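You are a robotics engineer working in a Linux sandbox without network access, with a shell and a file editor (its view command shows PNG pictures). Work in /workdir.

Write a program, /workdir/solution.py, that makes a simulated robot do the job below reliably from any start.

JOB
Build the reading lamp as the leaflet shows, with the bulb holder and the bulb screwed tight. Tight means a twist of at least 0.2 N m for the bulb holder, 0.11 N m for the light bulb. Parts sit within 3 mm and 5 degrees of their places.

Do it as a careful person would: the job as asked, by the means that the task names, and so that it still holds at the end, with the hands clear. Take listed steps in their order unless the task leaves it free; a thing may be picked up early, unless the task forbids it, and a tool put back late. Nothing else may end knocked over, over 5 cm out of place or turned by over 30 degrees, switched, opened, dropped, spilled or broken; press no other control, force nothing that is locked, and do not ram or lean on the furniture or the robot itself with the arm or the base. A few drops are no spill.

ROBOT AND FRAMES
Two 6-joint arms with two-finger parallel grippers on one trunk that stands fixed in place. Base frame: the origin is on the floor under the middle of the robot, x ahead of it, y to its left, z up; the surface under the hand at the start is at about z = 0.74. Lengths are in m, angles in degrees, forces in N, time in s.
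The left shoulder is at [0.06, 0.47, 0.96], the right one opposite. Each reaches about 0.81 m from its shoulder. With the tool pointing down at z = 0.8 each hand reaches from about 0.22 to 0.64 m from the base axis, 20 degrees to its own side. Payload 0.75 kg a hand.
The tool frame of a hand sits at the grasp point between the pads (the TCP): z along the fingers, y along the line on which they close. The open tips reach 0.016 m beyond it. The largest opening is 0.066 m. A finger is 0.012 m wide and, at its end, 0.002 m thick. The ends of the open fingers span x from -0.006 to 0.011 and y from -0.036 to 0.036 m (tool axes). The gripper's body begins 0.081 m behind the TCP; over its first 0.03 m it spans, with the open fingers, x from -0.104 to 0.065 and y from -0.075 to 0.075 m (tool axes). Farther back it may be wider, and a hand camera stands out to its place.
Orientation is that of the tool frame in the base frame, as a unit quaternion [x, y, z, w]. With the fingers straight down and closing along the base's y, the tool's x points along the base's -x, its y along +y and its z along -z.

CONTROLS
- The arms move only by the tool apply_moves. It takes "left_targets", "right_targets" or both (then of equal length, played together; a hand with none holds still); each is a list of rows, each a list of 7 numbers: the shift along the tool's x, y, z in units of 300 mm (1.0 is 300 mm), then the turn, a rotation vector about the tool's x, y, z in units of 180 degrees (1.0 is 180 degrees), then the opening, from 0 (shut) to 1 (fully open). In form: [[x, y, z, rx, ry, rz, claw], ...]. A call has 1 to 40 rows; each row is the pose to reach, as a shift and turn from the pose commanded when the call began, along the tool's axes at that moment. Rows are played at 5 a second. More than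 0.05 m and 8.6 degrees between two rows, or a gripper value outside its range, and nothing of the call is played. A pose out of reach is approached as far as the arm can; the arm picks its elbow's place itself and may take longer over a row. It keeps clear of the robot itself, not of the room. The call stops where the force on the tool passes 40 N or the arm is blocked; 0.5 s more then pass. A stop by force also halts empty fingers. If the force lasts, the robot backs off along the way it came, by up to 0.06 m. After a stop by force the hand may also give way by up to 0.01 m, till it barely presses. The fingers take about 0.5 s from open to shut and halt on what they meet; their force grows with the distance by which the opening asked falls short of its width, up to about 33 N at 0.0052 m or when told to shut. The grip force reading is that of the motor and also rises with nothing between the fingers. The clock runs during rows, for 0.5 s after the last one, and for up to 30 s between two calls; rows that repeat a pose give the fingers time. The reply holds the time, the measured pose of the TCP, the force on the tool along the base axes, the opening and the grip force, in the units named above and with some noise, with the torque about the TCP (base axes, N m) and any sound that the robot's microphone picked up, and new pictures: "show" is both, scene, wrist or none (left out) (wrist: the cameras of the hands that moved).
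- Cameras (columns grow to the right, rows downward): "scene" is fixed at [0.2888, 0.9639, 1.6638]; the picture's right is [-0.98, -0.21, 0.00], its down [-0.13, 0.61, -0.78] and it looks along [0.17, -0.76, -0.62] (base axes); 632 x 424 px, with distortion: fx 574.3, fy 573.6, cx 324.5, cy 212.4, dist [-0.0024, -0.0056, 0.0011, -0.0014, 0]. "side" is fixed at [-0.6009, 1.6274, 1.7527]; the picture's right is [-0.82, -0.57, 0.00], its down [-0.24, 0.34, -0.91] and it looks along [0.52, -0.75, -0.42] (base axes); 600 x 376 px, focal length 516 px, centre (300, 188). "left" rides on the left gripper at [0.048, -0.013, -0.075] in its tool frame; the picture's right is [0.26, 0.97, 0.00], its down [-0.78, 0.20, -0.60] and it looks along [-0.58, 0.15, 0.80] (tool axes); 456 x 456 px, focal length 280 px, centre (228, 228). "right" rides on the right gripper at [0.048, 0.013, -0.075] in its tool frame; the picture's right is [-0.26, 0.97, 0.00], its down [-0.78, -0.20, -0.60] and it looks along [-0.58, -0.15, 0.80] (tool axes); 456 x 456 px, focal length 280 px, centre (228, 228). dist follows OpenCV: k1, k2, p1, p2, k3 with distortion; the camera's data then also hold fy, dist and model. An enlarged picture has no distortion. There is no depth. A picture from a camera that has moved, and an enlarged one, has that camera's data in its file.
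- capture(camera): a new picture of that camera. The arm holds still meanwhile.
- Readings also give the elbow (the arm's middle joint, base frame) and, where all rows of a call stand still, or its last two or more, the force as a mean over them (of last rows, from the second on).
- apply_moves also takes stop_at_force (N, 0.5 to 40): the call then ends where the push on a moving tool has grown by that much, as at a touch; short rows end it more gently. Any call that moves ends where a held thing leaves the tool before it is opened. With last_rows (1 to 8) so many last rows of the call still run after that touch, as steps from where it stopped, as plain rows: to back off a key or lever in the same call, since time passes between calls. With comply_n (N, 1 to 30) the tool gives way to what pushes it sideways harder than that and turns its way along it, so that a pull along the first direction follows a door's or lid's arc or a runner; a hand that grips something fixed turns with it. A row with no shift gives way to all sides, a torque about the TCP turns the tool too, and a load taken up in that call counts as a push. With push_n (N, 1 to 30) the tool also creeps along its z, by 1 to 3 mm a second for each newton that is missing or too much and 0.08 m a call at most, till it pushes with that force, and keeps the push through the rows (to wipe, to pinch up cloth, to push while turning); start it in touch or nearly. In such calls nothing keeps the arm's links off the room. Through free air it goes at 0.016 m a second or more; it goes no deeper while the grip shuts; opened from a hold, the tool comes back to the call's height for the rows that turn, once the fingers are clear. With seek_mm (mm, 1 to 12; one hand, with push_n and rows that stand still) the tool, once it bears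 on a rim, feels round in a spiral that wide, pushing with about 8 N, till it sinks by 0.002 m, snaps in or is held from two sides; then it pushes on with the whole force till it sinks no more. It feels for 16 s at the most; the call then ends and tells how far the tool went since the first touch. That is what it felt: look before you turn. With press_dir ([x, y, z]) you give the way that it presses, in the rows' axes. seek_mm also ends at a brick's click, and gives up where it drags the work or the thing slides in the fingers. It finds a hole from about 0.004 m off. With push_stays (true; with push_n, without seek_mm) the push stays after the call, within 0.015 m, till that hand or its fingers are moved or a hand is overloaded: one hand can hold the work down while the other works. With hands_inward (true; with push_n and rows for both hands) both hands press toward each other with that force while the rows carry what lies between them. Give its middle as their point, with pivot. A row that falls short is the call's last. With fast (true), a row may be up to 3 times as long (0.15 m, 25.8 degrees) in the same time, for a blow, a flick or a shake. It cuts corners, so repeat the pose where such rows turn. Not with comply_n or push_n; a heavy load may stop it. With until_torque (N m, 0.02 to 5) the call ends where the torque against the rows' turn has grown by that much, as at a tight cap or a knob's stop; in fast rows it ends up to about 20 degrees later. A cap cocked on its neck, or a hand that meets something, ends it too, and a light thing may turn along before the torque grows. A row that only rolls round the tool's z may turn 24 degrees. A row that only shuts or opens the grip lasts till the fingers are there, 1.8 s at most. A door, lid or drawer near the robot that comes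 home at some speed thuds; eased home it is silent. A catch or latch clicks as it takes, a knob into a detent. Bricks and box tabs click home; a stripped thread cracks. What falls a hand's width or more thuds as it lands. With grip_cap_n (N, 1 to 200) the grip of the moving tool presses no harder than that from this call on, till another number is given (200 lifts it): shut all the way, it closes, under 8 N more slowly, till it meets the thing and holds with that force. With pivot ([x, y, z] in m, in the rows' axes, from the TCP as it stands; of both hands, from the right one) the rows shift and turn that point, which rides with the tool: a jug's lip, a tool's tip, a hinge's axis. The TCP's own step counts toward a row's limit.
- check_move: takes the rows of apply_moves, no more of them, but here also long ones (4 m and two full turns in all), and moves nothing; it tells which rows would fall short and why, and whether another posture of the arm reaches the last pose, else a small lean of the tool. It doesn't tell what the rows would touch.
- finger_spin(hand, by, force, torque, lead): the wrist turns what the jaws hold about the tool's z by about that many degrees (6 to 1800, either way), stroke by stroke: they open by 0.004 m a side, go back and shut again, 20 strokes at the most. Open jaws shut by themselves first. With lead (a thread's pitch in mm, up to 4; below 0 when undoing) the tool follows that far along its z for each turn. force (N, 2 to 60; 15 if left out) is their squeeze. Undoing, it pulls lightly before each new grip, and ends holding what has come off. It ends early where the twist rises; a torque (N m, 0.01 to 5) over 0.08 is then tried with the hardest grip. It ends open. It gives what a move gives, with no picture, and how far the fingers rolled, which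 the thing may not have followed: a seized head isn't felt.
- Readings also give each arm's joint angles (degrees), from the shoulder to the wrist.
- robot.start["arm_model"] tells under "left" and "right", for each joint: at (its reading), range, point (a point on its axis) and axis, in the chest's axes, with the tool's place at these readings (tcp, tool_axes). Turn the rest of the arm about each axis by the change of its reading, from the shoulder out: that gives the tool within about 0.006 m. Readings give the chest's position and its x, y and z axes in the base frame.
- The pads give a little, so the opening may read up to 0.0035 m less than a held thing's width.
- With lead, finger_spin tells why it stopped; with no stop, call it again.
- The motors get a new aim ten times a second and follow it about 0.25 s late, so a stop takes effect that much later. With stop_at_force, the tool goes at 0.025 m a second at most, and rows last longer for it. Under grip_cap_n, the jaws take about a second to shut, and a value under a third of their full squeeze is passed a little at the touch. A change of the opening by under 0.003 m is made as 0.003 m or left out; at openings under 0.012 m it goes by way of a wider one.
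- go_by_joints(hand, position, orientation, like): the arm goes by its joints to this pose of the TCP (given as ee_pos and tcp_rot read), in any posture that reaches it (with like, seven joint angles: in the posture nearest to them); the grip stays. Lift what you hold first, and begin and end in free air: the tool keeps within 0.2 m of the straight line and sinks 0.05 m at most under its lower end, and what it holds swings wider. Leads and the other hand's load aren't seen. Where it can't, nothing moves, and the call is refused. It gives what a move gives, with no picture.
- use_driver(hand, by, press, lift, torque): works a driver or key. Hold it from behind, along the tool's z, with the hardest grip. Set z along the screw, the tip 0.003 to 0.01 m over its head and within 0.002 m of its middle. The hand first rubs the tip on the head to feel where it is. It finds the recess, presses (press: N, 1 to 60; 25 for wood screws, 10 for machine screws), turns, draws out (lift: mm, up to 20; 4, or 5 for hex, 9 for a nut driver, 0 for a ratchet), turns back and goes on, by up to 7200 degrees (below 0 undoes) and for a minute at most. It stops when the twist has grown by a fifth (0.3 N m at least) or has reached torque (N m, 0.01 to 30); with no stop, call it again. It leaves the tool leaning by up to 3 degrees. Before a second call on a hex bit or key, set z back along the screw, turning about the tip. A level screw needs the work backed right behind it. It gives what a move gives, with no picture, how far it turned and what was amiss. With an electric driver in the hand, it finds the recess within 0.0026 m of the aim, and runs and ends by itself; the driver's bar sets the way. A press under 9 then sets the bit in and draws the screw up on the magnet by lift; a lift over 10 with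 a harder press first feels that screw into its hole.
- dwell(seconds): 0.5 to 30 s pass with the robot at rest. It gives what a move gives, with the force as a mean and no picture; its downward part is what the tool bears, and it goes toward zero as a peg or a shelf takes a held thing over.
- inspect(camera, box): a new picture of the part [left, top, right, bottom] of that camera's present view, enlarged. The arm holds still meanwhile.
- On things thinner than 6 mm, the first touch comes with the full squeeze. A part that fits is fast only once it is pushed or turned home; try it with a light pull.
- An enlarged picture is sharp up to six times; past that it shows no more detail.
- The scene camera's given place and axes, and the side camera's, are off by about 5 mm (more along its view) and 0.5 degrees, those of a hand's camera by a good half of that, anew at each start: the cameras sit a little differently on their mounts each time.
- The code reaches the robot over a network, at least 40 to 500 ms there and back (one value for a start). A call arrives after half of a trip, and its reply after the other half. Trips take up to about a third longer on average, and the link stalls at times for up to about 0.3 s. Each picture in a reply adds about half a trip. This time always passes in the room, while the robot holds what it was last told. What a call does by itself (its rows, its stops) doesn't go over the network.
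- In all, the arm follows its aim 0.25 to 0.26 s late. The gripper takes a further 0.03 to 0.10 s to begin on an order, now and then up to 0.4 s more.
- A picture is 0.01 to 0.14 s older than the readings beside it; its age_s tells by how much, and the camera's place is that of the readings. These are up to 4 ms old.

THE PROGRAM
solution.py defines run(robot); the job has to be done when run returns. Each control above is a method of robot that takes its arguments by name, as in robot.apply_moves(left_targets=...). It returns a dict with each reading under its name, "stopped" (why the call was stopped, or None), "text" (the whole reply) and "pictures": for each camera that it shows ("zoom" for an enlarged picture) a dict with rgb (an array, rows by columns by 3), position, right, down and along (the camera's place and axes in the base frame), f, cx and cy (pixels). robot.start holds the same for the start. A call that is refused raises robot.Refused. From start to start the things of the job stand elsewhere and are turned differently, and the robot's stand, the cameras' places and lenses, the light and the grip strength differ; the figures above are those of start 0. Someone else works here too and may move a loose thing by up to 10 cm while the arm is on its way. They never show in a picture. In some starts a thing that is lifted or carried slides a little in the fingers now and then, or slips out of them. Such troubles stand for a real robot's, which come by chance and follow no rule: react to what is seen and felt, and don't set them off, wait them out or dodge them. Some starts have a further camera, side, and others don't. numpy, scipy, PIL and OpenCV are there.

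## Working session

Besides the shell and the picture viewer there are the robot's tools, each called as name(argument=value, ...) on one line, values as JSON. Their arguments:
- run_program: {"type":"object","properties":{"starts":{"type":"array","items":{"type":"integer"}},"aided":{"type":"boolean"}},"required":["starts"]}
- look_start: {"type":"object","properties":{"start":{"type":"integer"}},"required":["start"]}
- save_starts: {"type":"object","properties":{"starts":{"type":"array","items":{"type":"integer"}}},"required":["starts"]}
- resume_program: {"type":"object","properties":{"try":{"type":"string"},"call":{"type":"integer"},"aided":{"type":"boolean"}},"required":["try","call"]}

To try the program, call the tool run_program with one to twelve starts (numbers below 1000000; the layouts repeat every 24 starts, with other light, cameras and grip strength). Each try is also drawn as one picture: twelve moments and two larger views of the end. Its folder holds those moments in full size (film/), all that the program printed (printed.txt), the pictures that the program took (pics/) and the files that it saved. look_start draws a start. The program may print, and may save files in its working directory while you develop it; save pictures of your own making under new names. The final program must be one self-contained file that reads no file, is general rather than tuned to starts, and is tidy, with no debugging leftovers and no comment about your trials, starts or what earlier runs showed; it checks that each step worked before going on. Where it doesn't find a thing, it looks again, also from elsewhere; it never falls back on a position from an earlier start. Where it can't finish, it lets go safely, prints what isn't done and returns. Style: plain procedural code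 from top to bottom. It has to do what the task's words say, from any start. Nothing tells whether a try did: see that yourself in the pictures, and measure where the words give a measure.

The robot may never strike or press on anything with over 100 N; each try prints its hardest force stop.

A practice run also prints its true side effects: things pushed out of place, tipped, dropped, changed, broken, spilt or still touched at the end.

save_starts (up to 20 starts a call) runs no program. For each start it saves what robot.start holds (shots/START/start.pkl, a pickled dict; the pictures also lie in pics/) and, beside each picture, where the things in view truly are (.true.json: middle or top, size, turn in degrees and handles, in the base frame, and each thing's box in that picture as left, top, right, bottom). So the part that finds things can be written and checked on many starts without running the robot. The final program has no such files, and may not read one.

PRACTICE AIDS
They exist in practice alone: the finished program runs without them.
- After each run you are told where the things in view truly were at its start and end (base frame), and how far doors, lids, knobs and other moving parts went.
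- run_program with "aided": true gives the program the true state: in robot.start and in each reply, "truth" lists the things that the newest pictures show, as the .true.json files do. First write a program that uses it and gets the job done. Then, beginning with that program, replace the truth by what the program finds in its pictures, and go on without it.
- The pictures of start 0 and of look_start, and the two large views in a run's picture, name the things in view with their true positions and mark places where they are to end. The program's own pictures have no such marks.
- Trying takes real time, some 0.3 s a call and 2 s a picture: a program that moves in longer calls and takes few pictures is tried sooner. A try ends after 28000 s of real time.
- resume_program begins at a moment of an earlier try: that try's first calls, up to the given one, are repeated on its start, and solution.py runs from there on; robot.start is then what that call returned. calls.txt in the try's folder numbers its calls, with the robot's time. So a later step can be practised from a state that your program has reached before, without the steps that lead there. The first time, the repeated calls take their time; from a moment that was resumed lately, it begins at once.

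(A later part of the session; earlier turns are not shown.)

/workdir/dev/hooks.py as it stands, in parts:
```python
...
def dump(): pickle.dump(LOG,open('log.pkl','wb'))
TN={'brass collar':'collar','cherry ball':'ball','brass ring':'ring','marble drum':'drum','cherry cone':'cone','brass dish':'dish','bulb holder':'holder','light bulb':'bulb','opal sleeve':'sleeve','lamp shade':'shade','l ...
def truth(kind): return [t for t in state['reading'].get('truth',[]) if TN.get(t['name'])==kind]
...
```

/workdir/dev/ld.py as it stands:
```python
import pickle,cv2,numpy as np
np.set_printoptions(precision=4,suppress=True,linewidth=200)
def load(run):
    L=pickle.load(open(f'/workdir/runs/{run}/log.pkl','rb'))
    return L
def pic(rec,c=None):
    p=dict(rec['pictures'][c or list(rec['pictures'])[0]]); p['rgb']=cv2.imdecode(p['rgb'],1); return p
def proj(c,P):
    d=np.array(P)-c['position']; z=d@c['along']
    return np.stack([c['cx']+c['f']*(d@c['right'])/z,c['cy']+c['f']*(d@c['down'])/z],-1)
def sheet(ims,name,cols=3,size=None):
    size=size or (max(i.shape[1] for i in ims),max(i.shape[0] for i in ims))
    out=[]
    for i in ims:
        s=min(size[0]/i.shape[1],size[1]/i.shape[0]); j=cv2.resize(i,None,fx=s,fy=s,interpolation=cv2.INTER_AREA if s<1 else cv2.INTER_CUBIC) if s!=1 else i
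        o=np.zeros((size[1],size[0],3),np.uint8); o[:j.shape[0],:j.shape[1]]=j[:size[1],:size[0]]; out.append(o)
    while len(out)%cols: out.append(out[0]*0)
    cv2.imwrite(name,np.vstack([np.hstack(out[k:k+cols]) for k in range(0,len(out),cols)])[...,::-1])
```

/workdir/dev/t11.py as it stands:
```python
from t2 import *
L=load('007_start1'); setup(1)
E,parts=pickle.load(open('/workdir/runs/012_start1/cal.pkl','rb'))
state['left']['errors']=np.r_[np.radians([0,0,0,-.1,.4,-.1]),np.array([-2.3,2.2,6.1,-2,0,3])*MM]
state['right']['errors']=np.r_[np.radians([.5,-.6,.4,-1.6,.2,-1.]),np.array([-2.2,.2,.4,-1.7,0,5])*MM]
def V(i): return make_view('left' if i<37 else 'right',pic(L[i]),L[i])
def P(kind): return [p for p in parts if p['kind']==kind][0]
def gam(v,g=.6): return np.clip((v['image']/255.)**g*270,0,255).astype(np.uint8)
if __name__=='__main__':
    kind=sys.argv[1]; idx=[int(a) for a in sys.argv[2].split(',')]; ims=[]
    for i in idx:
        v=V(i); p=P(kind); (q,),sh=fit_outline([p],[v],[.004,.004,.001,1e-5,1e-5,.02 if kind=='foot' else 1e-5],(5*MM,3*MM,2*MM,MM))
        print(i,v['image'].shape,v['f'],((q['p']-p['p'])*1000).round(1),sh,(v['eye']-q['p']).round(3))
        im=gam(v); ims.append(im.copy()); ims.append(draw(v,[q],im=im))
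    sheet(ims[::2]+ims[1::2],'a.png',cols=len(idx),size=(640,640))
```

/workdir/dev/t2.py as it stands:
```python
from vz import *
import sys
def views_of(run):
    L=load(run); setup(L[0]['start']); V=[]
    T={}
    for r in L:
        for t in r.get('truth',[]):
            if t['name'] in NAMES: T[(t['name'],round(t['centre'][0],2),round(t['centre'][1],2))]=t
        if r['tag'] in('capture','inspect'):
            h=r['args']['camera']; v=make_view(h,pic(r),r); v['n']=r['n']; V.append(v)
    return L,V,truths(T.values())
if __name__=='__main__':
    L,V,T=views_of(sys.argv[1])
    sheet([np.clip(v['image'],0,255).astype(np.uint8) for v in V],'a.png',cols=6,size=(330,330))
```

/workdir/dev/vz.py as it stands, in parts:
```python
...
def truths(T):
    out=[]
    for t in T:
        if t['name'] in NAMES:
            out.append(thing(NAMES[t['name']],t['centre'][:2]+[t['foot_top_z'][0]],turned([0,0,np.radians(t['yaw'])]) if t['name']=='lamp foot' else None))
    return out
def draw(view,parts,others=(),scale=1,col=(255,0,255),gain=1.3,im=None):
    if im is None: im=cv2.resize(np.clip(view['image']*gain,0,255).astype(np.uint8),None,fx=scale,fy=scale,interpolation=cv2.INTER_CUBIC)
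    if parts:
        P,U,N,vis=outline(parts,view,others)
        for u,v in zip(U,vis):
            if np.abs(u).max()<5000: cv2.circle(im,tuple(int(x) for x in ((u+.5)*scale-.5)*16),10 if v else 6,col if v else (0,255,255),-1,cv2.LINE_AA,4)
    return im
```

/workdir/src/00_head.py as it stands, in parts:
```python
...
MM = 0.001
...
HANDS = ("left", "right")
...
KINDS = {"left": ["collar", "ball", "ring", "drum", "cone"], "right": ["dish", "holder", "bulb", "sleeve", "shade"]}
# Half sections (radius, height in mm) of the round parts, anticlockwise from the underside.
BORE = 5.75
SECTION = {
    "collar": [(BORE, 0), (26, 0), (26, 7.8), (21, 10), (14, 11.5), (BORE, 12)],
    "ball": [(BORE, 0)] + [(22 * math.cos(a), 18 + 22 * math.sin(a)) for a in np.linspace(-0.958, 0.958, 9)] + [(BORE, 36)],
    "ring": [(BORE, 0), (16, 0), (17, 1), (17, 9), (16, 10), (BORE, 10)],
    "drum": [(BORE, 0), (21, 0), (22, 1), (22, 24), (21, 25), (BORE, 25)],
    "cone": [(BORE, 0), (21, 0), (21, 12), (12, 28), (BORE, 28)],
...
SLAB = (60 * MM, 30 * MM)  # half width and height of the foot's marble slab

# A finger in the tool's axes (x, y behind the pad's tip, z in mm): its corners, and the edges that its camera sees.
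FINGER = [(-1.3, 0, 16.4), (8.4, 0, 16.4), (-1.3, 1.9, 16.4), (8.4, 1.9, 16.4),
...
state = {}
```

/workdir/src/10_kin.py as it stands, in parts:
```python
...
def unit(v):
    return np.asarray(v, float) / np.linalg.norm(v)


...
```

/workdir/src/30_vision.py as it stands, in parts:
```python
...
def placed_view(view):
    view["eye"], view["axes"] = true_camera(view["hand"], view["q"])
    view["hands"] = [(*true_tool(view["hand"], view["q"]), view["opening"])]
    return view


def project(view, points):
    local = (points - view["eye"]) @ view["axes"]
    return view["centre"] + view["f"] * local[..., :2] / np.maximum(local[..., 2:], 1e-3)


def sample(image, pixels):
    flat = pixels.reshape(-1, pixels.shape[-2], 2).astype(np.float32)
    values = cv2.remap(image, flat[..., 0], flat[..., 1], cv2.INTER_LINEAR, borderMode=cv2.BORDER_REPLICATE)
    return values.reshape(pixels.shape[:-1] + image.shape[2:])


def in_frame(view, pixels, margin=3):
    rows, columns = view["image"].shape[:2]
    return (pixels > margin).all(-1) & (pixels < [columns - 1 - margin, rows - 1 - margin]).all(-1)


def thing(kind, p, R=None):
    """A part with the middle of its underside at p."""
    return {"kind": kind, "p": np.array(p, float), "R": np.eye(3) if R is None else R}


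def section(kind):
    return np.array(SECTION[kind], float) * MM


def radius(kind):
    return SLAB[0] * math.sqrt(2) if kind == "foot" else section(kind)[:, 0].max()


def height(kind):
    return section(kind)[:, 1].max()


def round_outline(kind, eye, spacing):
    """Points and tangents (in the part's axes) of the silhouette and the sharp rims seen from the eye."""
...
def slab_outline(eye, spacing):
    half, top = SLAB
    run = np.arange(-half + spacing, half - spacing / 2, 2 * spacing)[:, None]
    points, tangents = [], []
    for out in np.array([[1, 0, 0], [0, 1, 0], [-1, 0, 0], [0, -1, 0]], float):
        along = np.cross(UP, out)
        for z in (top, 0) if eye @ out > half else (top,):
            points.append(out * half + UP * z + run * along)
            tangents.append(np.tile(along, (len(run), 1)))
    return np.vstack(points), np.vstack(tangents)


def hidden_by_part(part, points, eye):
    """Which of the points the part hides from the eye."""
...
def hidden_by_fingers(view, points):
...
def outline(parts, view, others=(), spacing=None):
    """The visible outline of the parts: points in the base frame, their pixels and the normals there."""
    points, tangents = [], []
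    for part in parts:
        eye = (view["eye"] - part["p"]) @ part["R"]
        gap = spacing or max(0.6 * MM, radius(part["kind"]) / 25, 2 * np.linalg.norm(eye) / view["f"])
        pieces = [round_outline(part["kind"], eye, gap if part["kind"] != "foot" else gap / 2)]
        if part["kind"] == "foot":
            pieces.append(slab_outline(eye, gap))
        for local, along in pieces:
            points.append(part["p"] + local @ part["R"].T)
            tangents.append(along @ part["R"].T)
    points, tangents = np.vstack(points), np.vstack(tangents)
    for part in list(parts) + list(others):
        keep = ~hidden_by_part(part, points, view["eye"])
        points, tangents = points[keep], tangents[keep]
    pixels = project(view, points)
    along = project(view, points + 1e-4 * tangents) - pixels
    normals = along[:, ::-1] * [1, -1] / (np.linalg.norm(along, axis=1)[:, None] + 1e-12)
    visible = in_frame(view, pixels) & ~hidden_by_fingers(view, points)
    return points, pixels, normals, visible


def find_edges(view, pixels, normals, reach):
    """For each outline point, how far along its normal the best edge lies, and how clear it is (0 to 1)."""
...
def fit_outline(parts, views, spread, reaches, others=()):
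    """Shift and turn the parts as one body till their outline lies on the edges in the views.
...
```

View /workdir/dev/b.png

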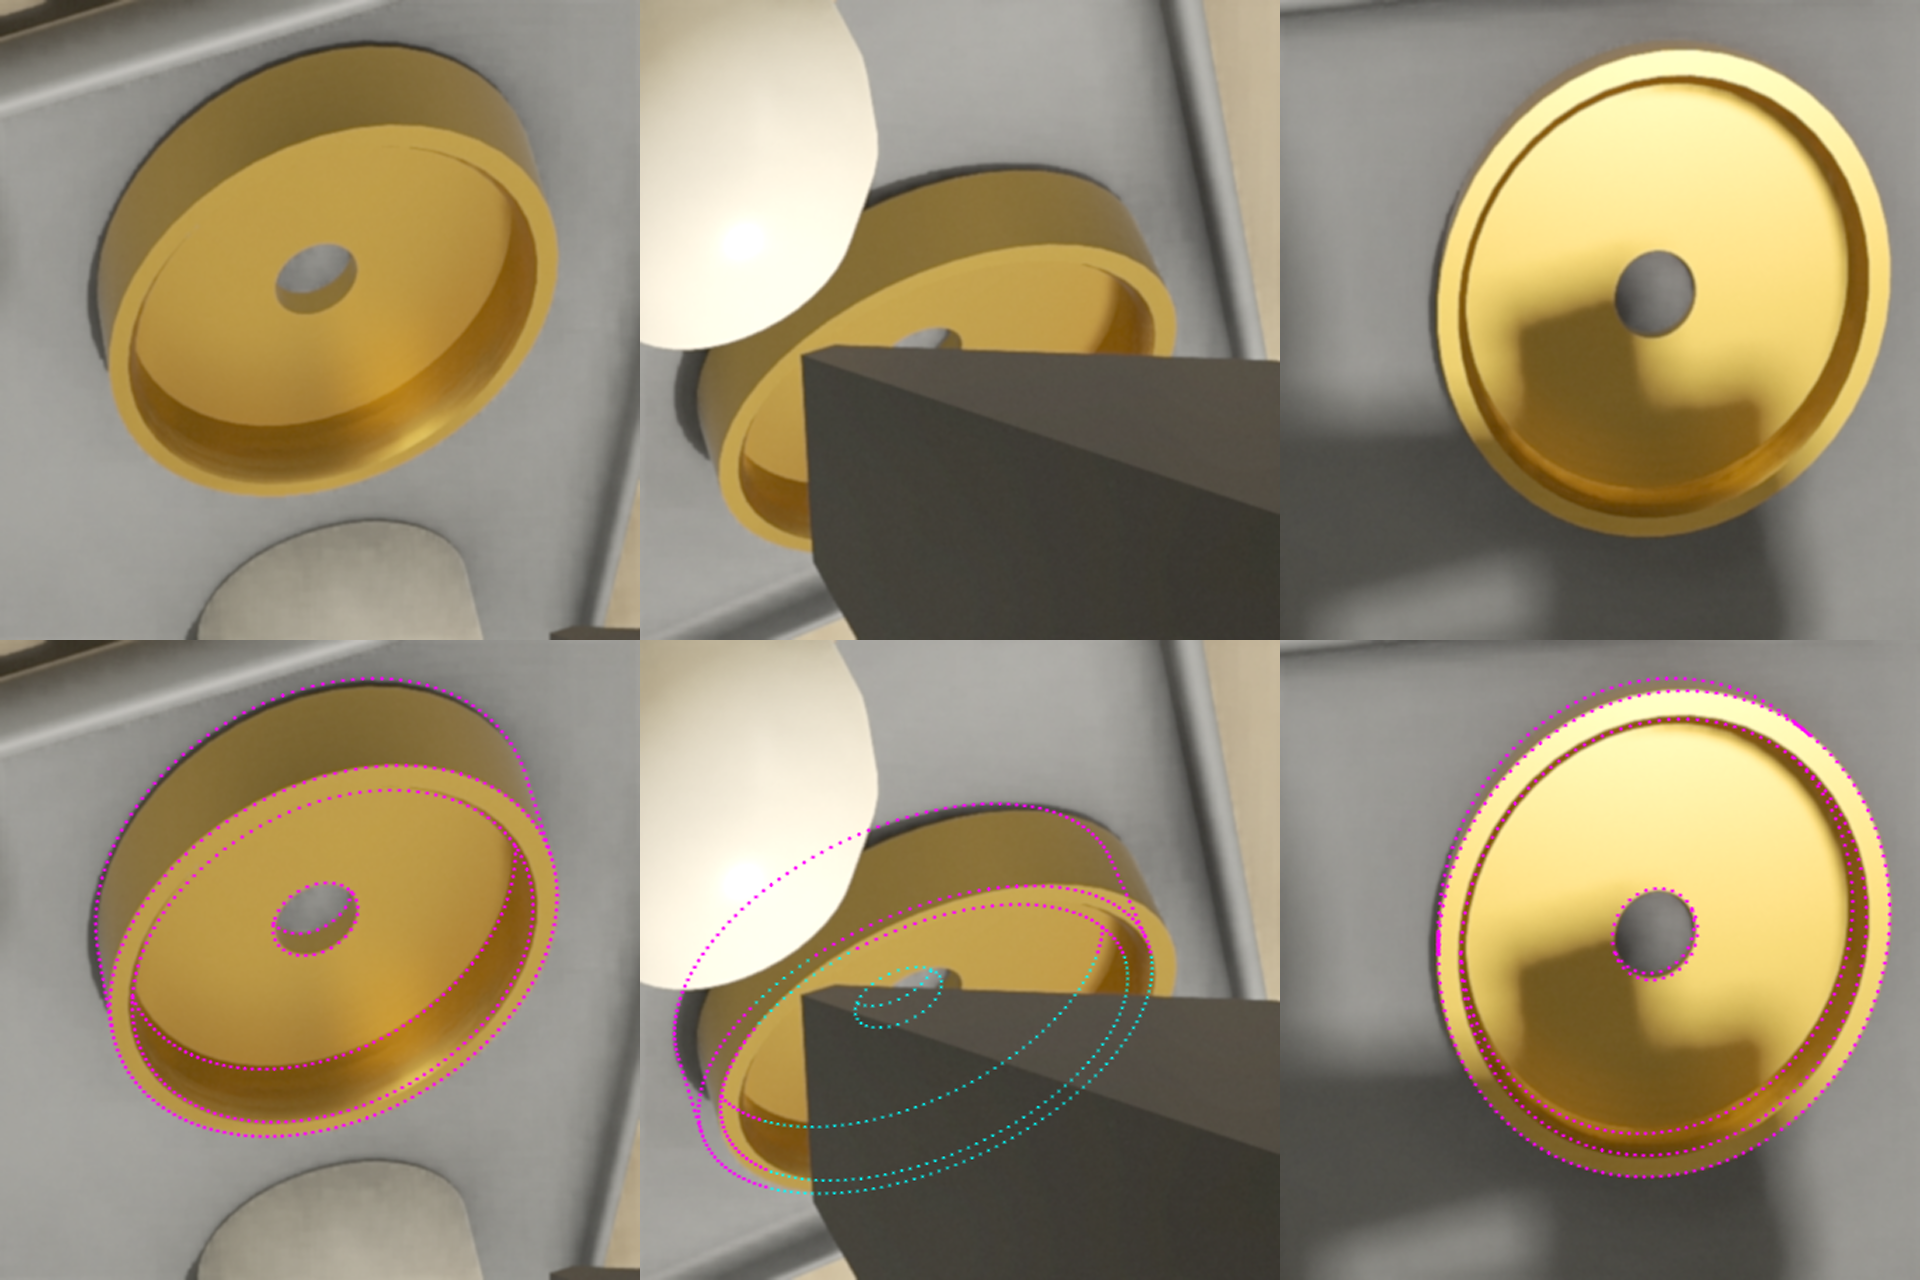

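View /workdir/dev/c.png

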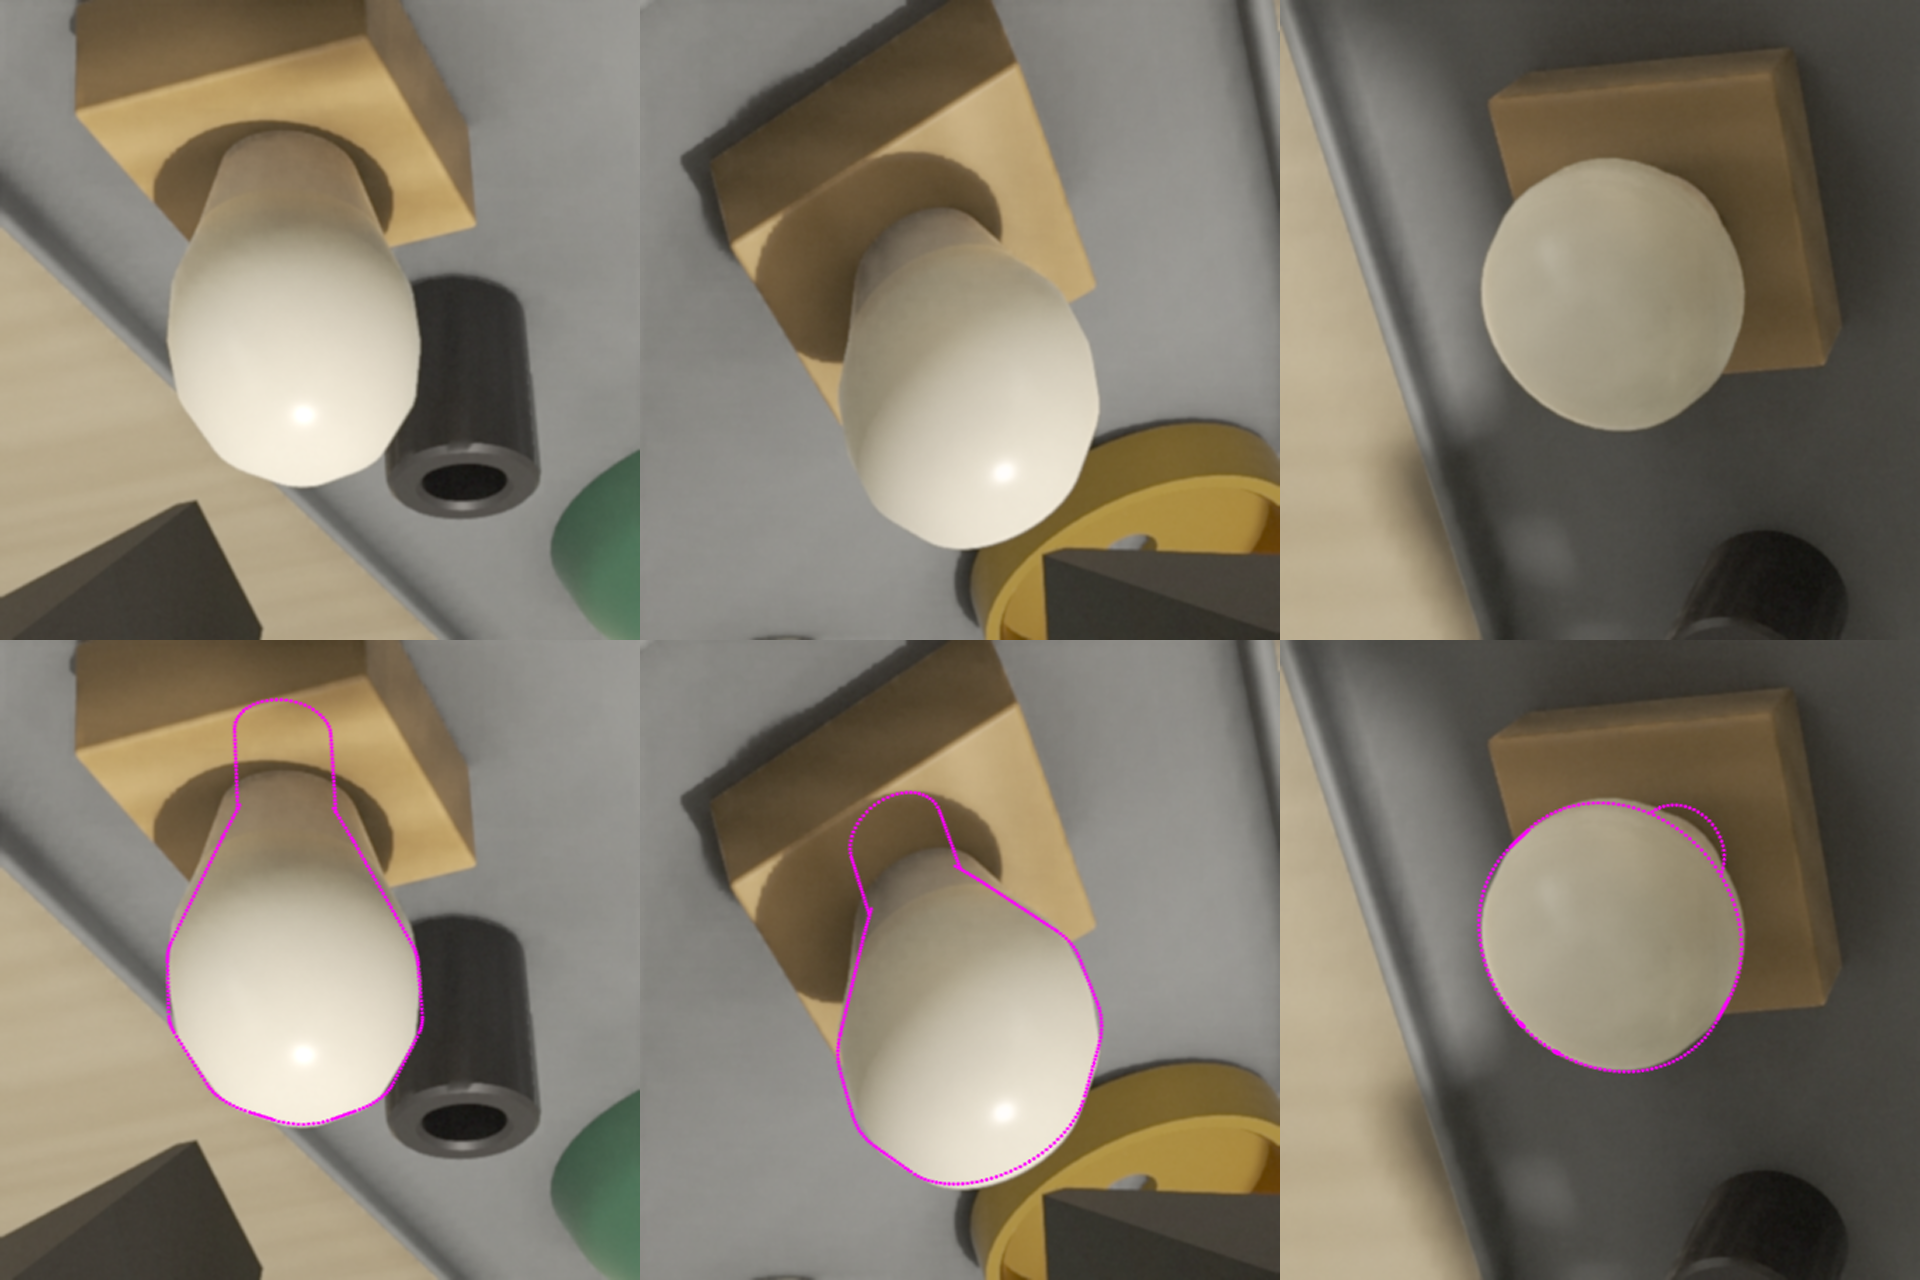

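View /workdir/dev/a.png

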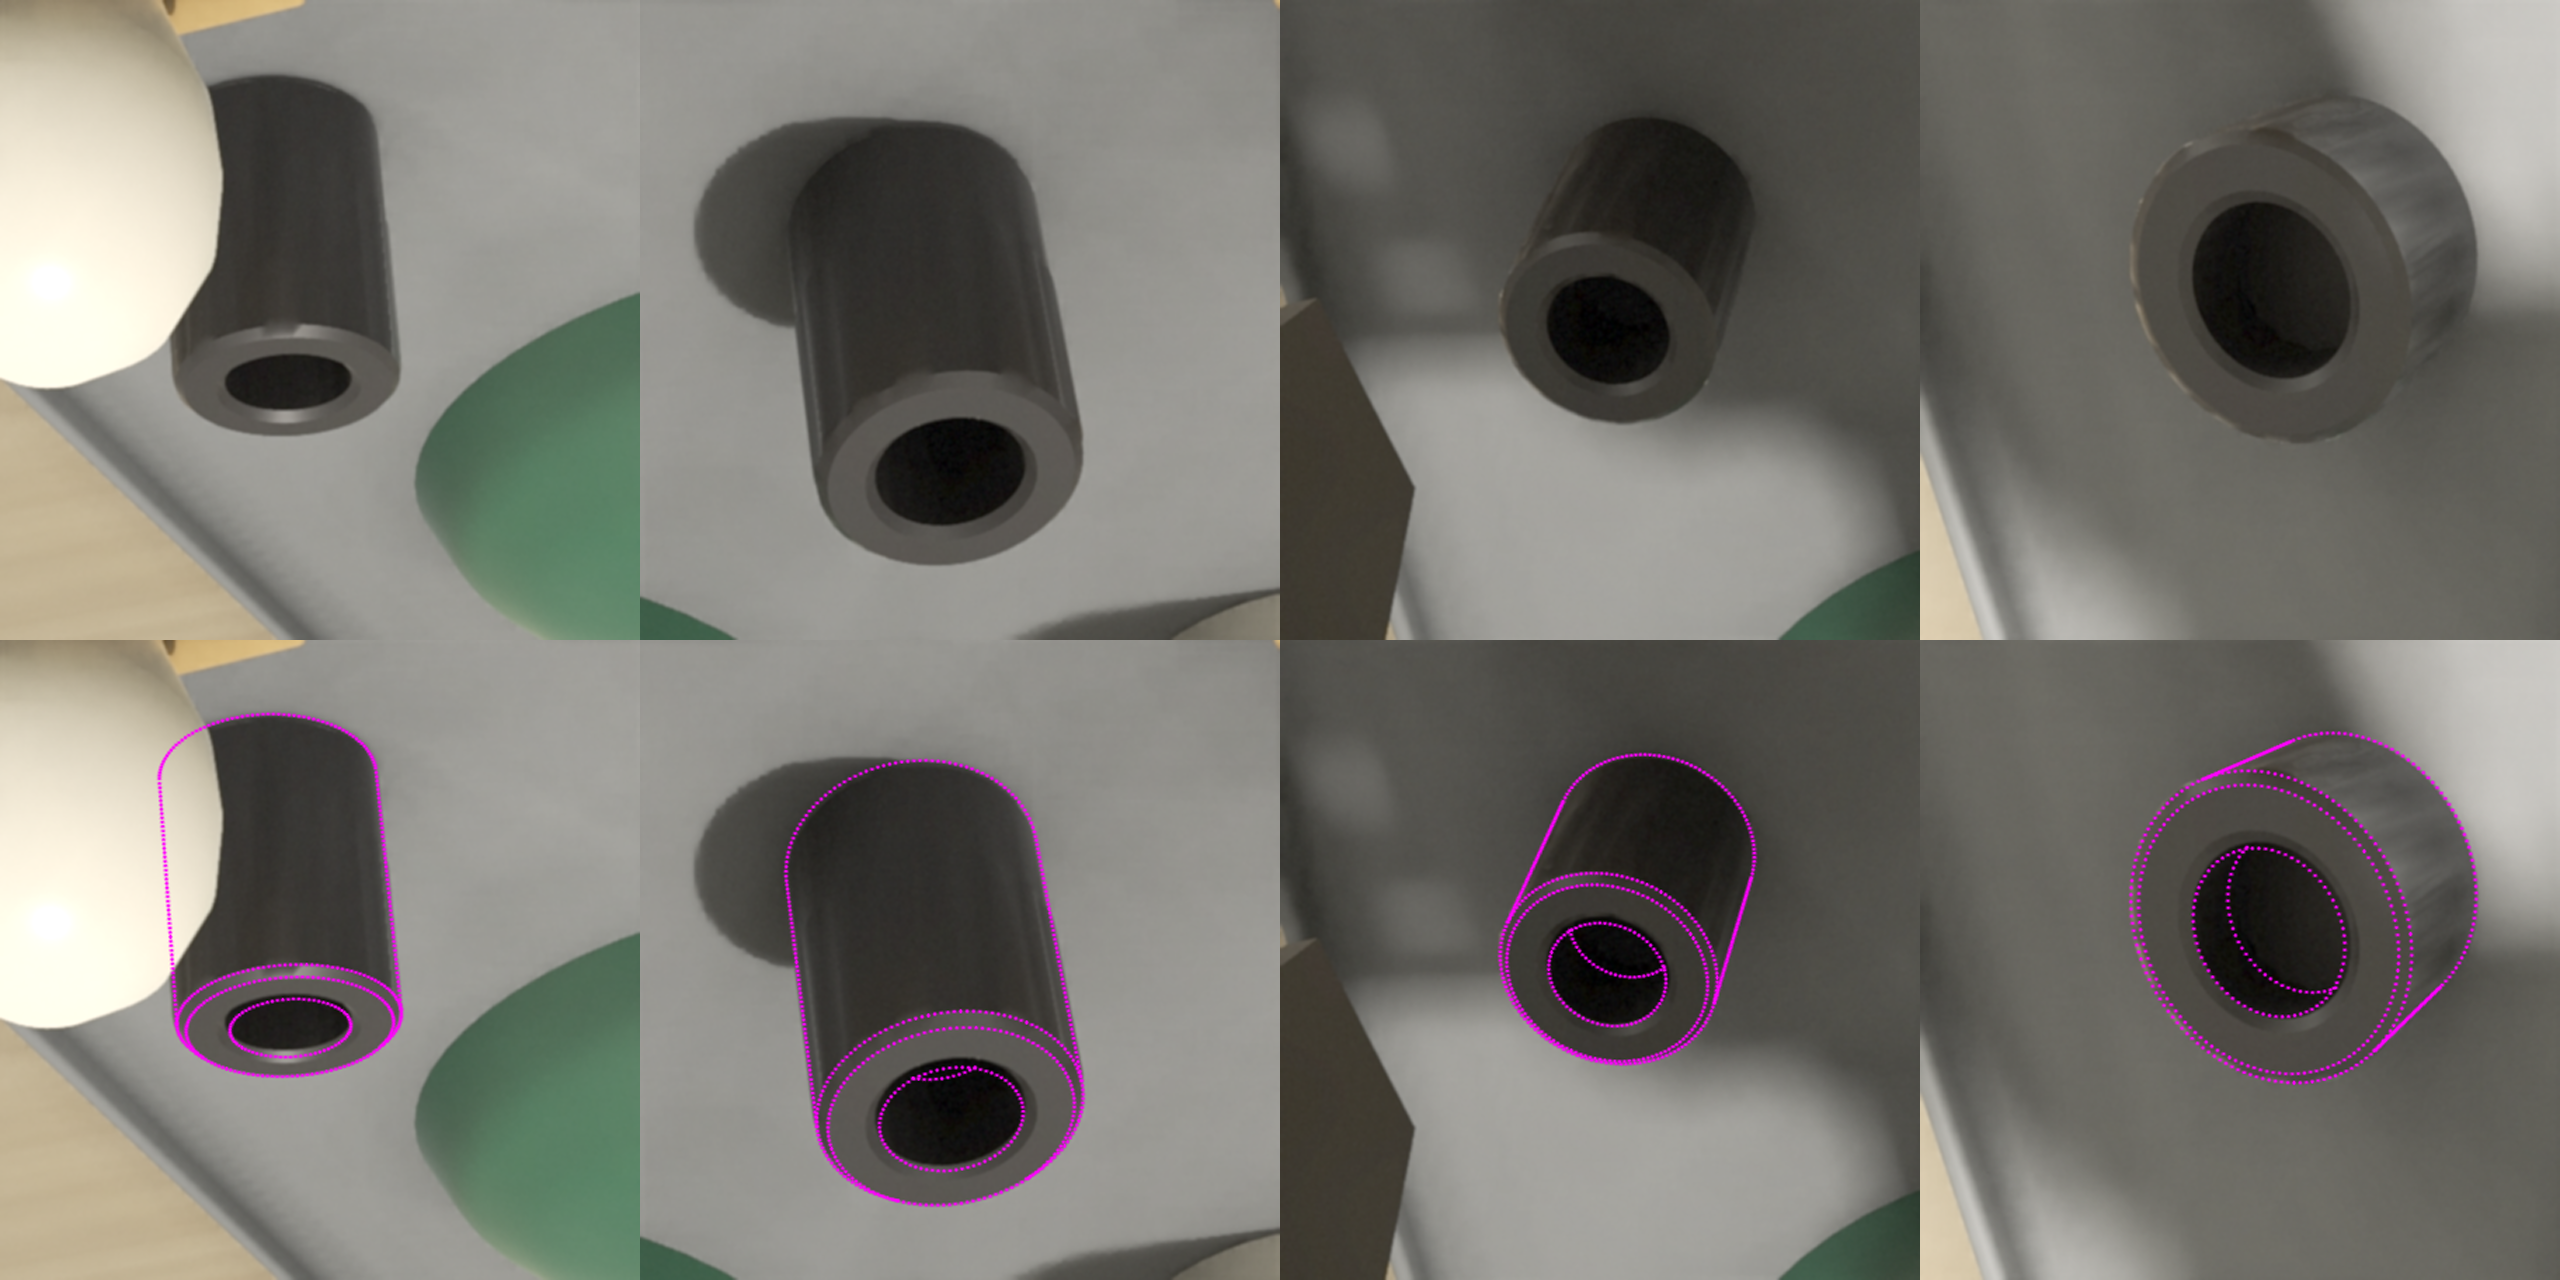

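```bash
cd /workdir/dev; cat > t12.py <<'E'
from t11 import *
def refine(kind,views,part,fixed=(),sig=1.5,reaches=(3,2,1.5,1,.7,.5),others=()):
    sec0=np.array(SECTION[kind],float); sec=sec0.copy(); poses=[part]*len(views); n=len(sec)
    for reach in reaches:
        SECTION[kind]=sec.tolist(); state['solids']={}
        Js=[];ms=[];ws=[]
        for vi,v in enumerate(views):
            (poses[vi],),sh=fit_outline([poses[vi]],[v],[.002,.002,.0005,1e-5,1e-5,1e-5],(4*MM,2*MM) if reach==reaches[0] else (reach*MM,),others)
            p=poses[vi]; Pn,U,N,vis=outline([p],v,others); Pn,U,N=Pn[vis],U[vis],N[vis]
            per=v['f']/np.linalg.norm(p['p']-v['eye']); o,c=find_edges(v,U,N,max(reach*MM*per,1.5))
            pull=np.stack([((project(v,Pn+1e-5*e)-U)*N).sum(1) for e in np.eye(3)],1)/1e-5/per
            loc=(Pn-p['p'])@p['R']/MM; rz=np.c_[np.hypot(loc[:,0],loc[:,1]),loc[:,2]]; rad=np.c_[loc[:,:2]/np.maximum(rz[:,:1],1e-9),0*rz[:,0]]@p['R'].T
            a=sec; d=np.roll(sec,-1,0)-a; t=np.clip(((rz[:,None]-a)*d).sum(2)/(d**2).sum(1),0,1); k=np.linalg.norm(a+t[...,None]*d-rz[:,None],axis=2).argmin(1); t=t[np.arange(len(k)),k]
            J=np.zeros((len(k),2*n+3*len(views))); r=np.arange(len(k))
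            for kk,w in((k,1-t),((k+1)%n,t)): J[r,2*kk]+=w*(pull*rad).sum(1); J[r,2*kk+1]+=w*(pull@p['R'][:,2])
            ray=unit(p['p']-v['eye']); J[:,2*n+3*vi:2*n+3*vi+3]=pull@(np.eye(3)-np.outer(ray,ray))
            Js.append(J); ms.append(o/per/MM); ws.append(c)
        J=np.vstack(Js); m=np.concatenate(ms); c=np.concatenate(ws); s=np.full((n,2),sig,float); s[sec0[:,0]==0,0]=1e-4
        for i,j in fixed: s[i,j]=1e-4
        s=np.r_[s.ravel(),np.ones(3*len(views))]; x=np.zeros(len(s)); tot=np.r_[(sec-sec0).ravel(),np.zeros(3*len(views))]
        for it in range(4):
            w=c/(1+((m-J@x)/(reach/3))**2)/.6**2; x=np.linalg.solve((J.T*w)@J+np.diag(s**-2.),(J.T*w)@m-tot/s**2)
        sec=sec+x[:2*n].reshape(n,2)
    SECTION[kind]=sec.tolist(); state['solids']={}
    print(kind,[tuple(np.round(a,1).tolist()) for a in sec],'res',np.median(np.abs(m-J@x)).round(3))
    return poses
if __name__=='__main__':
    SECTION['shade']=[(0,0),(66,0),(64,6),(57,14),(42,23),(24,29),(4.5,31),(4.5,38),(10,38),(10,54),(7,57),(0,57)]
    SECTION['bulb']=[(0,0),(6.8,0),(6.8,14),(9,14),(12,25),(15,34),(16,41),(15,47),(11,54),(5,58),(0,59)]
    SECTION['holder']=[(0,0),(12.5,0),(12.5,16),(13,17),(13,33),(12,34),(8.3,34),(7.3,33),(7.3,14),(0,14)]
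    ims=[]
    near=lambda k,i:[p for p in parts if p['kind']==k][i]
    rings=sorted([p for p in parts if p['kind']=='ring'],key=lambda p:p['p'][0])
    for kind,idx,fixed,part in [('shade',[42,51,59,66],[(0,1),(1,1),(11,1),(10,1)],0),('bulb',[44,53,61],[(0,1),(1,1),(10,1)],0),('holder',[43,52,60,67],[(0,1),(1,1),(5,1),(6,1),(8,1),(9,1)],0),('dish',[40,57],[(0,1),(1,1),(2,1),(3,1)],0),('sleeve',[41,50,58,65],[(0,1),(1,1),(2,1),(3,1)],0),
        ('collar',[4,13,20],[(0,1),(1,1),(5,1)],0),('ball',[5,14,21],[(0,1),(1,1),(9,1),(10,1)],0),('drum',[7,15,22],[(0,1),(1,1),(4,1),(5,1)],0),('cone',[9],[(0,1),(1,1),(3,1),(4,1)],0),('ring',[8,16,23],[(0,1),(1,1),(4,1),(5,1)],rings[1])]:
        part=part or P(kind); vs=[V(i) for i in idx]; oth=[p for p in parts if p is not part and p['kind']!='foot' and p['kind']!=kind]
        poses=refine(kind,vs,part,fixed,others=oth)
        ims.append(draw(vs[0],[poses[0]],oth,im=gam(vs[0])))
        if kind in('shade','sleeve'): ims.append(draw(vs[1],[poses[1]],oth,im=gam(vs[1])))
    sheet(ims,'a.png',cols=4,size=(400,400))
E
python3 t12.py
```

```text
shade [(0.0, -0.0), (66.3, -0.0), (62.9, 7.4), (56.8, 14.1), (43.3, 24.5), (24.0, 29.0), (4.7, 30.6), (5.1, 39.0), (9.8, 40.9), (10.0, 54.0), (7.1, 57.0), (-0.0, 57.0)] res 0.155
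bulb [(-0.0, 0.0), (7.3, -0.0), (6.0, 13.9), (9.2, 14.2), (12.3, 25.1), (15.5, 33.9), (16.1, 41.0), (15.1, 48.0), (11.1, 54.9), (5.4, 58.8), (0.0, 59.0)] res 0.056
holder [(-0.0, 0.0), (12.5, 0.0), (13.2, 16.0), (13.2, 17.0), (13.1, 32.8), (13.0, 34.0), (7.3, 34.0), (7.4, 33.0), (8.7, 14.0), (-0.0, 14.0)] res 0.077
dish [(5.8, -0.0), (29.4, -0.0), (29.6, 14.0), (27.0, 14.0), (25.9, 4.1), (5.5, 4.0)] res 0.069
sleeve [(22.6, 0.0), (25.0, 0.0), (25.3, 96.0), (21.6, 96.0)] res 0.137
collar [(6.1, 0.0), (26.0, -0.0), (26.0, 8.0), (21.0, 10.0), (14.0, 11.5), (5.5, 12.0)] res 0.021
ball [(5.7, 0.0), (12.8, 0.0), (16.5, 3.3), (19.6, 7.8), (21.4, 12.8), (22.0, 17.9), (21.3, 23.2), (19.5, 28.1), (16.8, 32.2), (12.7, 36.0), (5.5, 36.0)] res 0.063
drum [(5.7, 0.0), (20.2, -0.0), (21.9, 2.2), (21.9, 23.9), (22.0, 25.0), (4.8, 25.0)] res 0.121
cone [(5.8, 0.0), (20.8, -0.0), (21.0, 11.0), (12.0, 28.0), (5.5, 28.0)] res 0.033
ring [(6.2, 0.0), (16.3, -0.0), (17.0, 0.8), (17.1, 8.9), (16.1, 10.0), (5.5, 10.0)] res 0.037
```

View /workdir/dev/a.png

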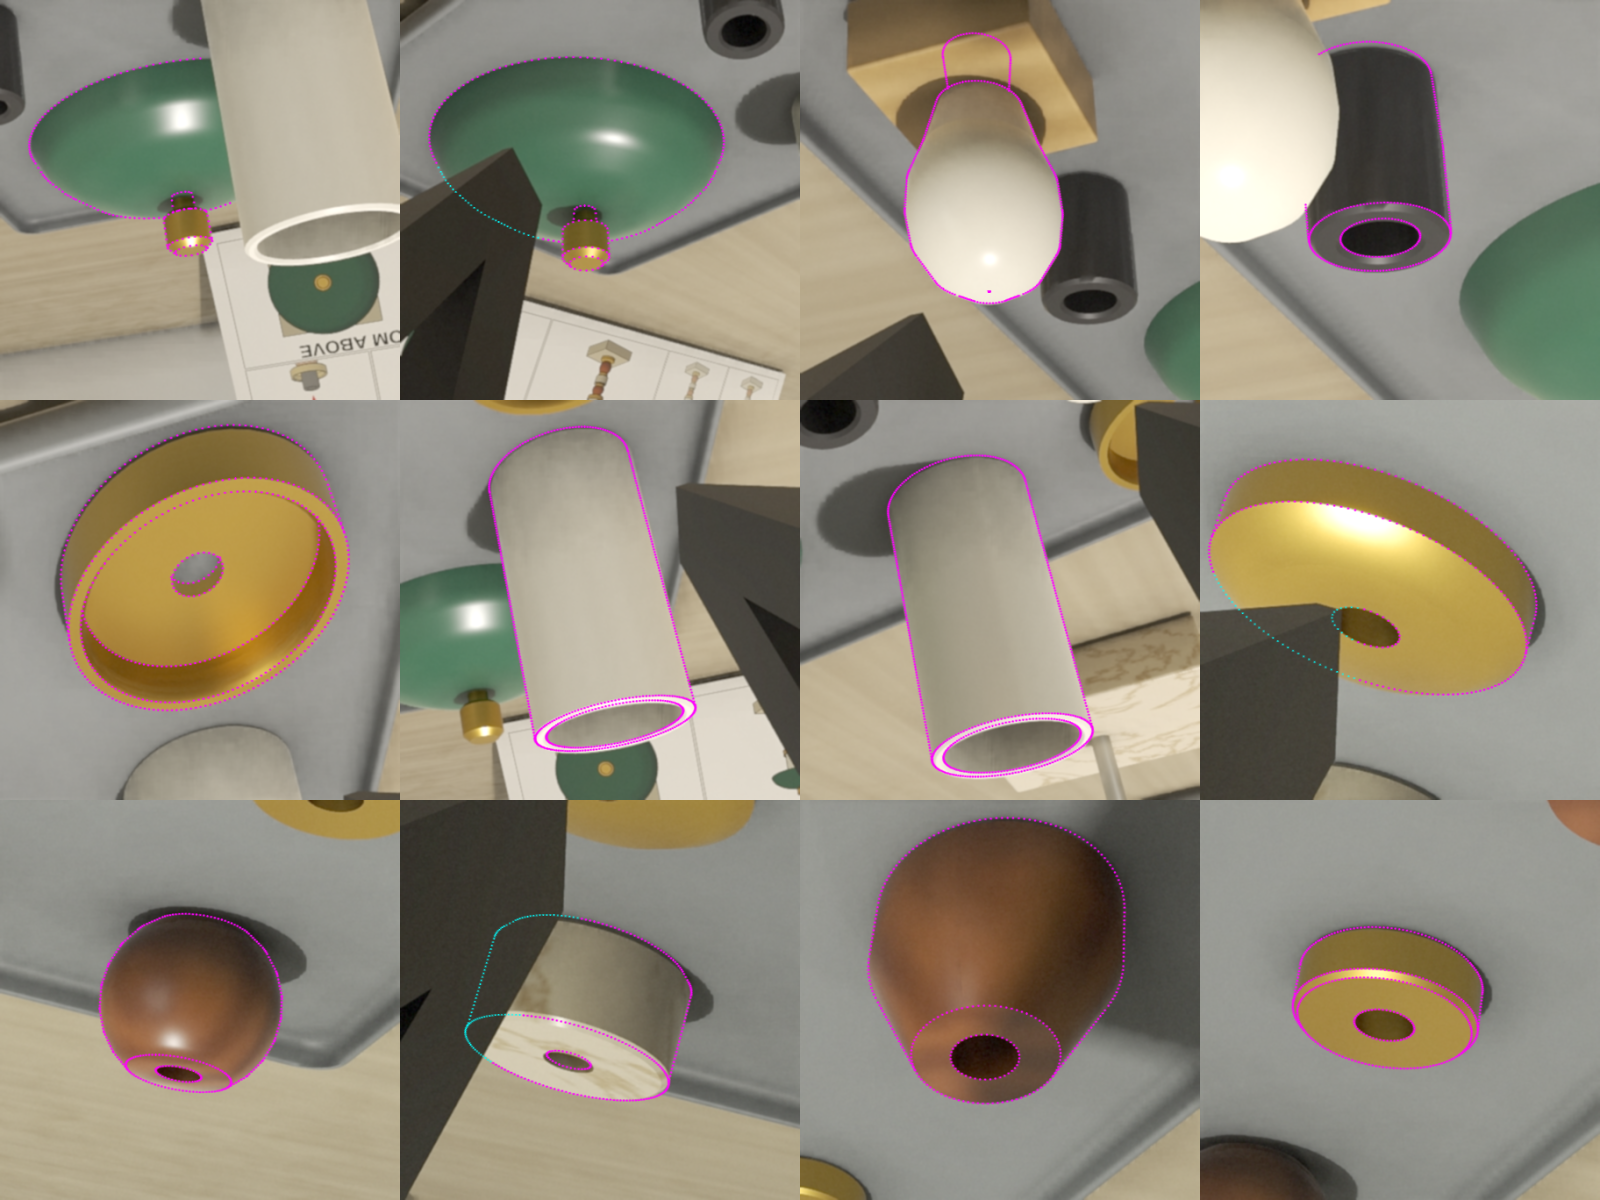

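```bash
cd /workdir; python3 - <<'E'
s=open('src/00_head.py').read()
a=s.index('BORE = 5.75'); b=s.index('# A finger in')
s=s[:a]+'''BORE = 5.5
SECTION = {
    "rod": [(0, 30), (5, 30), (5, 155), (4, 156), (4, 166), (3, 167), (0, 167)],
    "collar": [(BORE, 0), (26, 0), (26, 8), (21, 10), (14, 11.5), (BORE, 12)],
    "ball": [(BORE, 0)] + [(22 * math.cos(a), 18 + 22 * math.sin(a)) for a in np.linspace(-0.958, 0.958, 9)] + [(BORE, 36)],
    "ring": [(BORE, 0), (16, 0), (17, 1), (17, 9), (16, 10), (BORE, 10)],
    "drum": [(BORE, 0), (20.5, 0), (22, 1.5), (22, 22.5), (20.5, 24), (BORE, 24)],
    "cone": [(BORE, 0), (21, 0), (21, 11), (12, 28), (BORE, 28)],
    "dish": [(BORE, 0), (29.5, 0), (29.5, 14), (26.5, 14), (26.5, 4), (BORE, 4)],
    "holder": [(0, 0), (12.6, 0), (13, 33), (12, 34), (8.3, 34), (7.3, 33), (7.3, 14), (0, 14)],
    "bulb": [(0, 0), (6.8, 0), (6.8, 14), (9, 14), (12.2, 25), (15.4, 34), (16, 41), (15, 48), (11, 55), (5.4, 58.8), (0, 59)],
    "sleeve": [(22, 0), (25, 0), (25, 96), (22, 96)],
    "shade": [(0, 0), (66, 0), (63, 7.4), (57, 14), (43, 24.5), (24, 29), (5, 30.6), (5, 39), (10, 40), (10, 54), (7, 57), (0, 57)],
    "slab": [(0, 0), (60, 0), (60, 30), (0, 30)],  # square, not round
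}

'''+s[b:]
open('src/00_head.py','w').write(s)

s=open('src/30_vision.py').read()
s=s.replace('''    return SLAB[0] * math.sqrt(2) if kind == "foot" else section(kind)[:, 0].max()''','''    return section(kind)[:, 0].max()''')
s=s.replace("    half, top = SLAB\n",'    half, top = radius("slab"), height("slab")\n').replace("2 * spacing)[:, None]","spacing)[:, None]")
a=s.index("        pieces = [round_outline"); b=s.index("    points, tangents = np.vstack(points), np.vstack(tangents)\n    for part in list")
s=s[:a]+'''        local, along = slab_outline(eye, gap) if part["kind"] == "slab" else round_outline(part["kind"], eye, gap)
        points.append(part["p"] + local @ part["R"].T)
        tangents.append(along @ part["R"].T)
'''+s[b:]
open('src/30_vision.py','w').write(s)
s=open('dev/vz.py').read()
s=s.replace("'lamp foot':'foot'","'lamp foot':'rod'").replace("    return out\ndef draw","    out+=[thing('slab',t['p'],t['R']) for t in out if t['kind']=='rod']\n    return out\ndef draw")
open('dev/vz.py','w').write(s)
E
sed -i "s/'lamp foot':'foot'/'lamp foot':'rod'/" dev/hooks.py
cd dev; cat > t13.py <<'E'
from t2 import *
def inner(v,p,others):
    sec=section(p['kind']); d=np.roll(sec,-1,0)-sec; pts=[]
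    rng=np.random.default_rng(0)
    for a,dd in zip(sec,d):
        for _ in range(int(np.linalg.norm(dd)*(a[0]+dd[0]/2)*6e5)+1):
            r,z=a+dd*rng.uniform(.15,.85); t=rng.uniform(0,7)
            if r>7.5*MM or p['kind']=='rod': pts.append(p['p']+[r*np.cos(t),r*np.sin(t),z])
    pts=np.array(pts); keep=~hidden_by_fingers(v,pts)&in_frame(v,project(v,pts))
    for o in [p]+others:
        if o['kind']!='slab' or o is p: keep&=~hidden_by_part(o,pts,v['eye'])
    u=project(v,pts[keep])
    if len(u)<10: return np.zeros((0,3))
    c=(u.min(0)+u.max(0))/2; u=c+(u-c)*(.88 if p['kind']!='rod' else 1)
    return sample(v['image'],u[None])[0]
stats={}
for run in sys.argv[1:]:
    L,V,T=views_of(run); E,_=pickle.load(open(f'/workdir/runs/{run}/cal.pkl','rb'))
    for h in HANDS:
        state[h]['errors']=E[h]; vs=[placed_view(v) for v in V if v['hand']==h]
        px=np.concatenate([v['image'][::8,::8].reshape(-1,3) for v in vs]); lg=np.log(px+3); f=np.c_[lg[:,0]-lg[:,1],lg[:,1]-lg[:,2],lg[:,1]]
        br=f[:,2]>np.percentile(f[:,2],60); ref=np.median(f[br],0); print(run,h,ref.round(2))
        for v in vs:
            for p in T:
                if p['kind'] in KINDS[h]+['rod','slab']:
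                    c=np.log(inner(v,p,[o for o in T if o is not p])+3)
                    if len(c): stats.setdefault(p['kind'],[]).append(np.c_[c[:,0]-c[:,1],c[:,1]-c[:,2],c[:,1]]-ref)
            for name,q in (('tray',[[.61,.23,.746],[.51,.23,.746],[.5,-.375,.746]]),('table',[[.4,.05,.74],[.68,.05,.74],[.42,-.18,.74]])):
                q=np.array(q); ok=in_frame(v,project(v,q))&~hidden_by_fingers(v,q); c=np.log(sample(v['image'],project(v,q)[None])[0][ok]+3)
                if len(c): stats.setdefault(name,[]).append(np.c_[c[:,0]-c[:,1],c[:,1]-c[:,2],c[:,1]]-ref)
for k,a in stats.items():
    m=np.array([np.median(x,0) for x in a]); a=np.vstack(a)
    print('%7s'%k,'px',*[np.percentile(a[:,j],[5,50,95]).round(2) for j in range(3)],' | med',*[np.percentile(m[:,j],[2,98]).round(2) for j in range(3)])
E
python3 t13.py 012_start{0,1,2,3,5,8}
```

```text
012_start0 left [0.03 0.17 4.69]
012_start0 right [0.09 0.22 4.8 ]
012_start1 left [0.08 0.25 4.81]
012_start1 right [0.11 0.24 4.86]
012_start2 left [0.08 0.22 4.79]
012_start2 right [0.11 0.25 4.85]
012_start3 left [0.1  0.22 4.86]
012_start3 right [0.08 0.22 4.86]
012_start5 left [0.07 0.2  4.8 ]
012_start5 right [0.06 0.2  4.84]
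012_start8 left [0.08 0.24 4.78]
012_start8 right [0.16 0.29 4.88]
 collar px [-0.    0.21  0.26] [0.34 0.87 0.96] [-0.64 -0.33  0.64]  | med [0.19 0.23] [0.81 0.92] [-0.53 -0.16]
   ball px [0.22 0.45 0.56] [-0.    0.23  0.47] [-2.06 -1.44 -0.92]  | med [0.3 0.5] [0.06 0.32] [-1.69 -1.25]
   ring px [-0.05  0.16  0.25] [0.22 0.74 0.96] [-1.07 -0.18  0.69]  | med [-0.04  0.24] [0.21 0.91] [-1.21  0.69]
   drum px [-0.01  0.01  0.04] [-0.02  0.02  0.1 ] [-1.13 -0.08  0.25]  | med [0.   0.02] [0.01 0.04] [-0.82  0.1 ]
   cone px [0.04 0.38 0.54] [-0.14  0.12  0.39] [-1.98 -1.29  0.04]  | med [0.2  0.51] [-0.04  0.29] [-1.86 -0.96]
   slab px [-0.02  0.    0.1 ] [-0.04  0.01  0.19] [-0.78  0.17  0.33]  | med [-0.01  0.11] [-0.03  0.18] [-0.87  0.31]
   tray px [-0.11 -0.1  -0.08] [-0.2  -0.19 -0.16] [-0.57 -0.29 -0.12]  | med [-0.12 -0.07] [-0.2  -0.13] [-1.41 -0.09]
  table px [-0.    0.02  0.04] [-0.    0.06  0.09] [-0.16  0.01  0.13]  | med [-0.    0.04] [-0.01  0.1 ] [-0.16  0.14]
    rod px [-0.08  0.01  0.04] [-0.15  0.01  0.07] [-0.71 -0.3   0.07]  | med [-0.03  0.03] [-0.06  0.05] [-0.7  -0.13]
   dish px [-0.11  0.09  0.34] [0.05 0.62 1.3 ] [-1.27  0.38  0.68]  | med [-0.12  0.29] [0.12 1.14] [-1.27  0.68]
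 sleeve px [-0.06 -0.04  0.  ] [-0.12 -0.06  0.01] [-1.58 -0.34  0.15]  | med [-0.05 -0.02] [-0.1  -0.01] [-1.21 -0.04]
  shade px [-0.73 -0.6  -0.15] [0.02 0.12 0.41] [-1.56 -0.82 -0.55]  | med [-0.67 -0.41] [0.07 0.14] [-1.46 -0.65]
 holder px [-0.12 -0.06 -0.  ] [-0.2  -0.15 -0.06] [-2.78 -1.93 -1.04]  | med [-0.09 -0.02] [-0.18 -0.08] [-2.54 -1.32]
   bulb px [-0.06 -0.03  0.04] [-0.11 -0.04  0.07] [-0.77 -0.05  0.42]  | med [-0.05  0.01] [-0.11  0.04] [-0.74  0.36]
```

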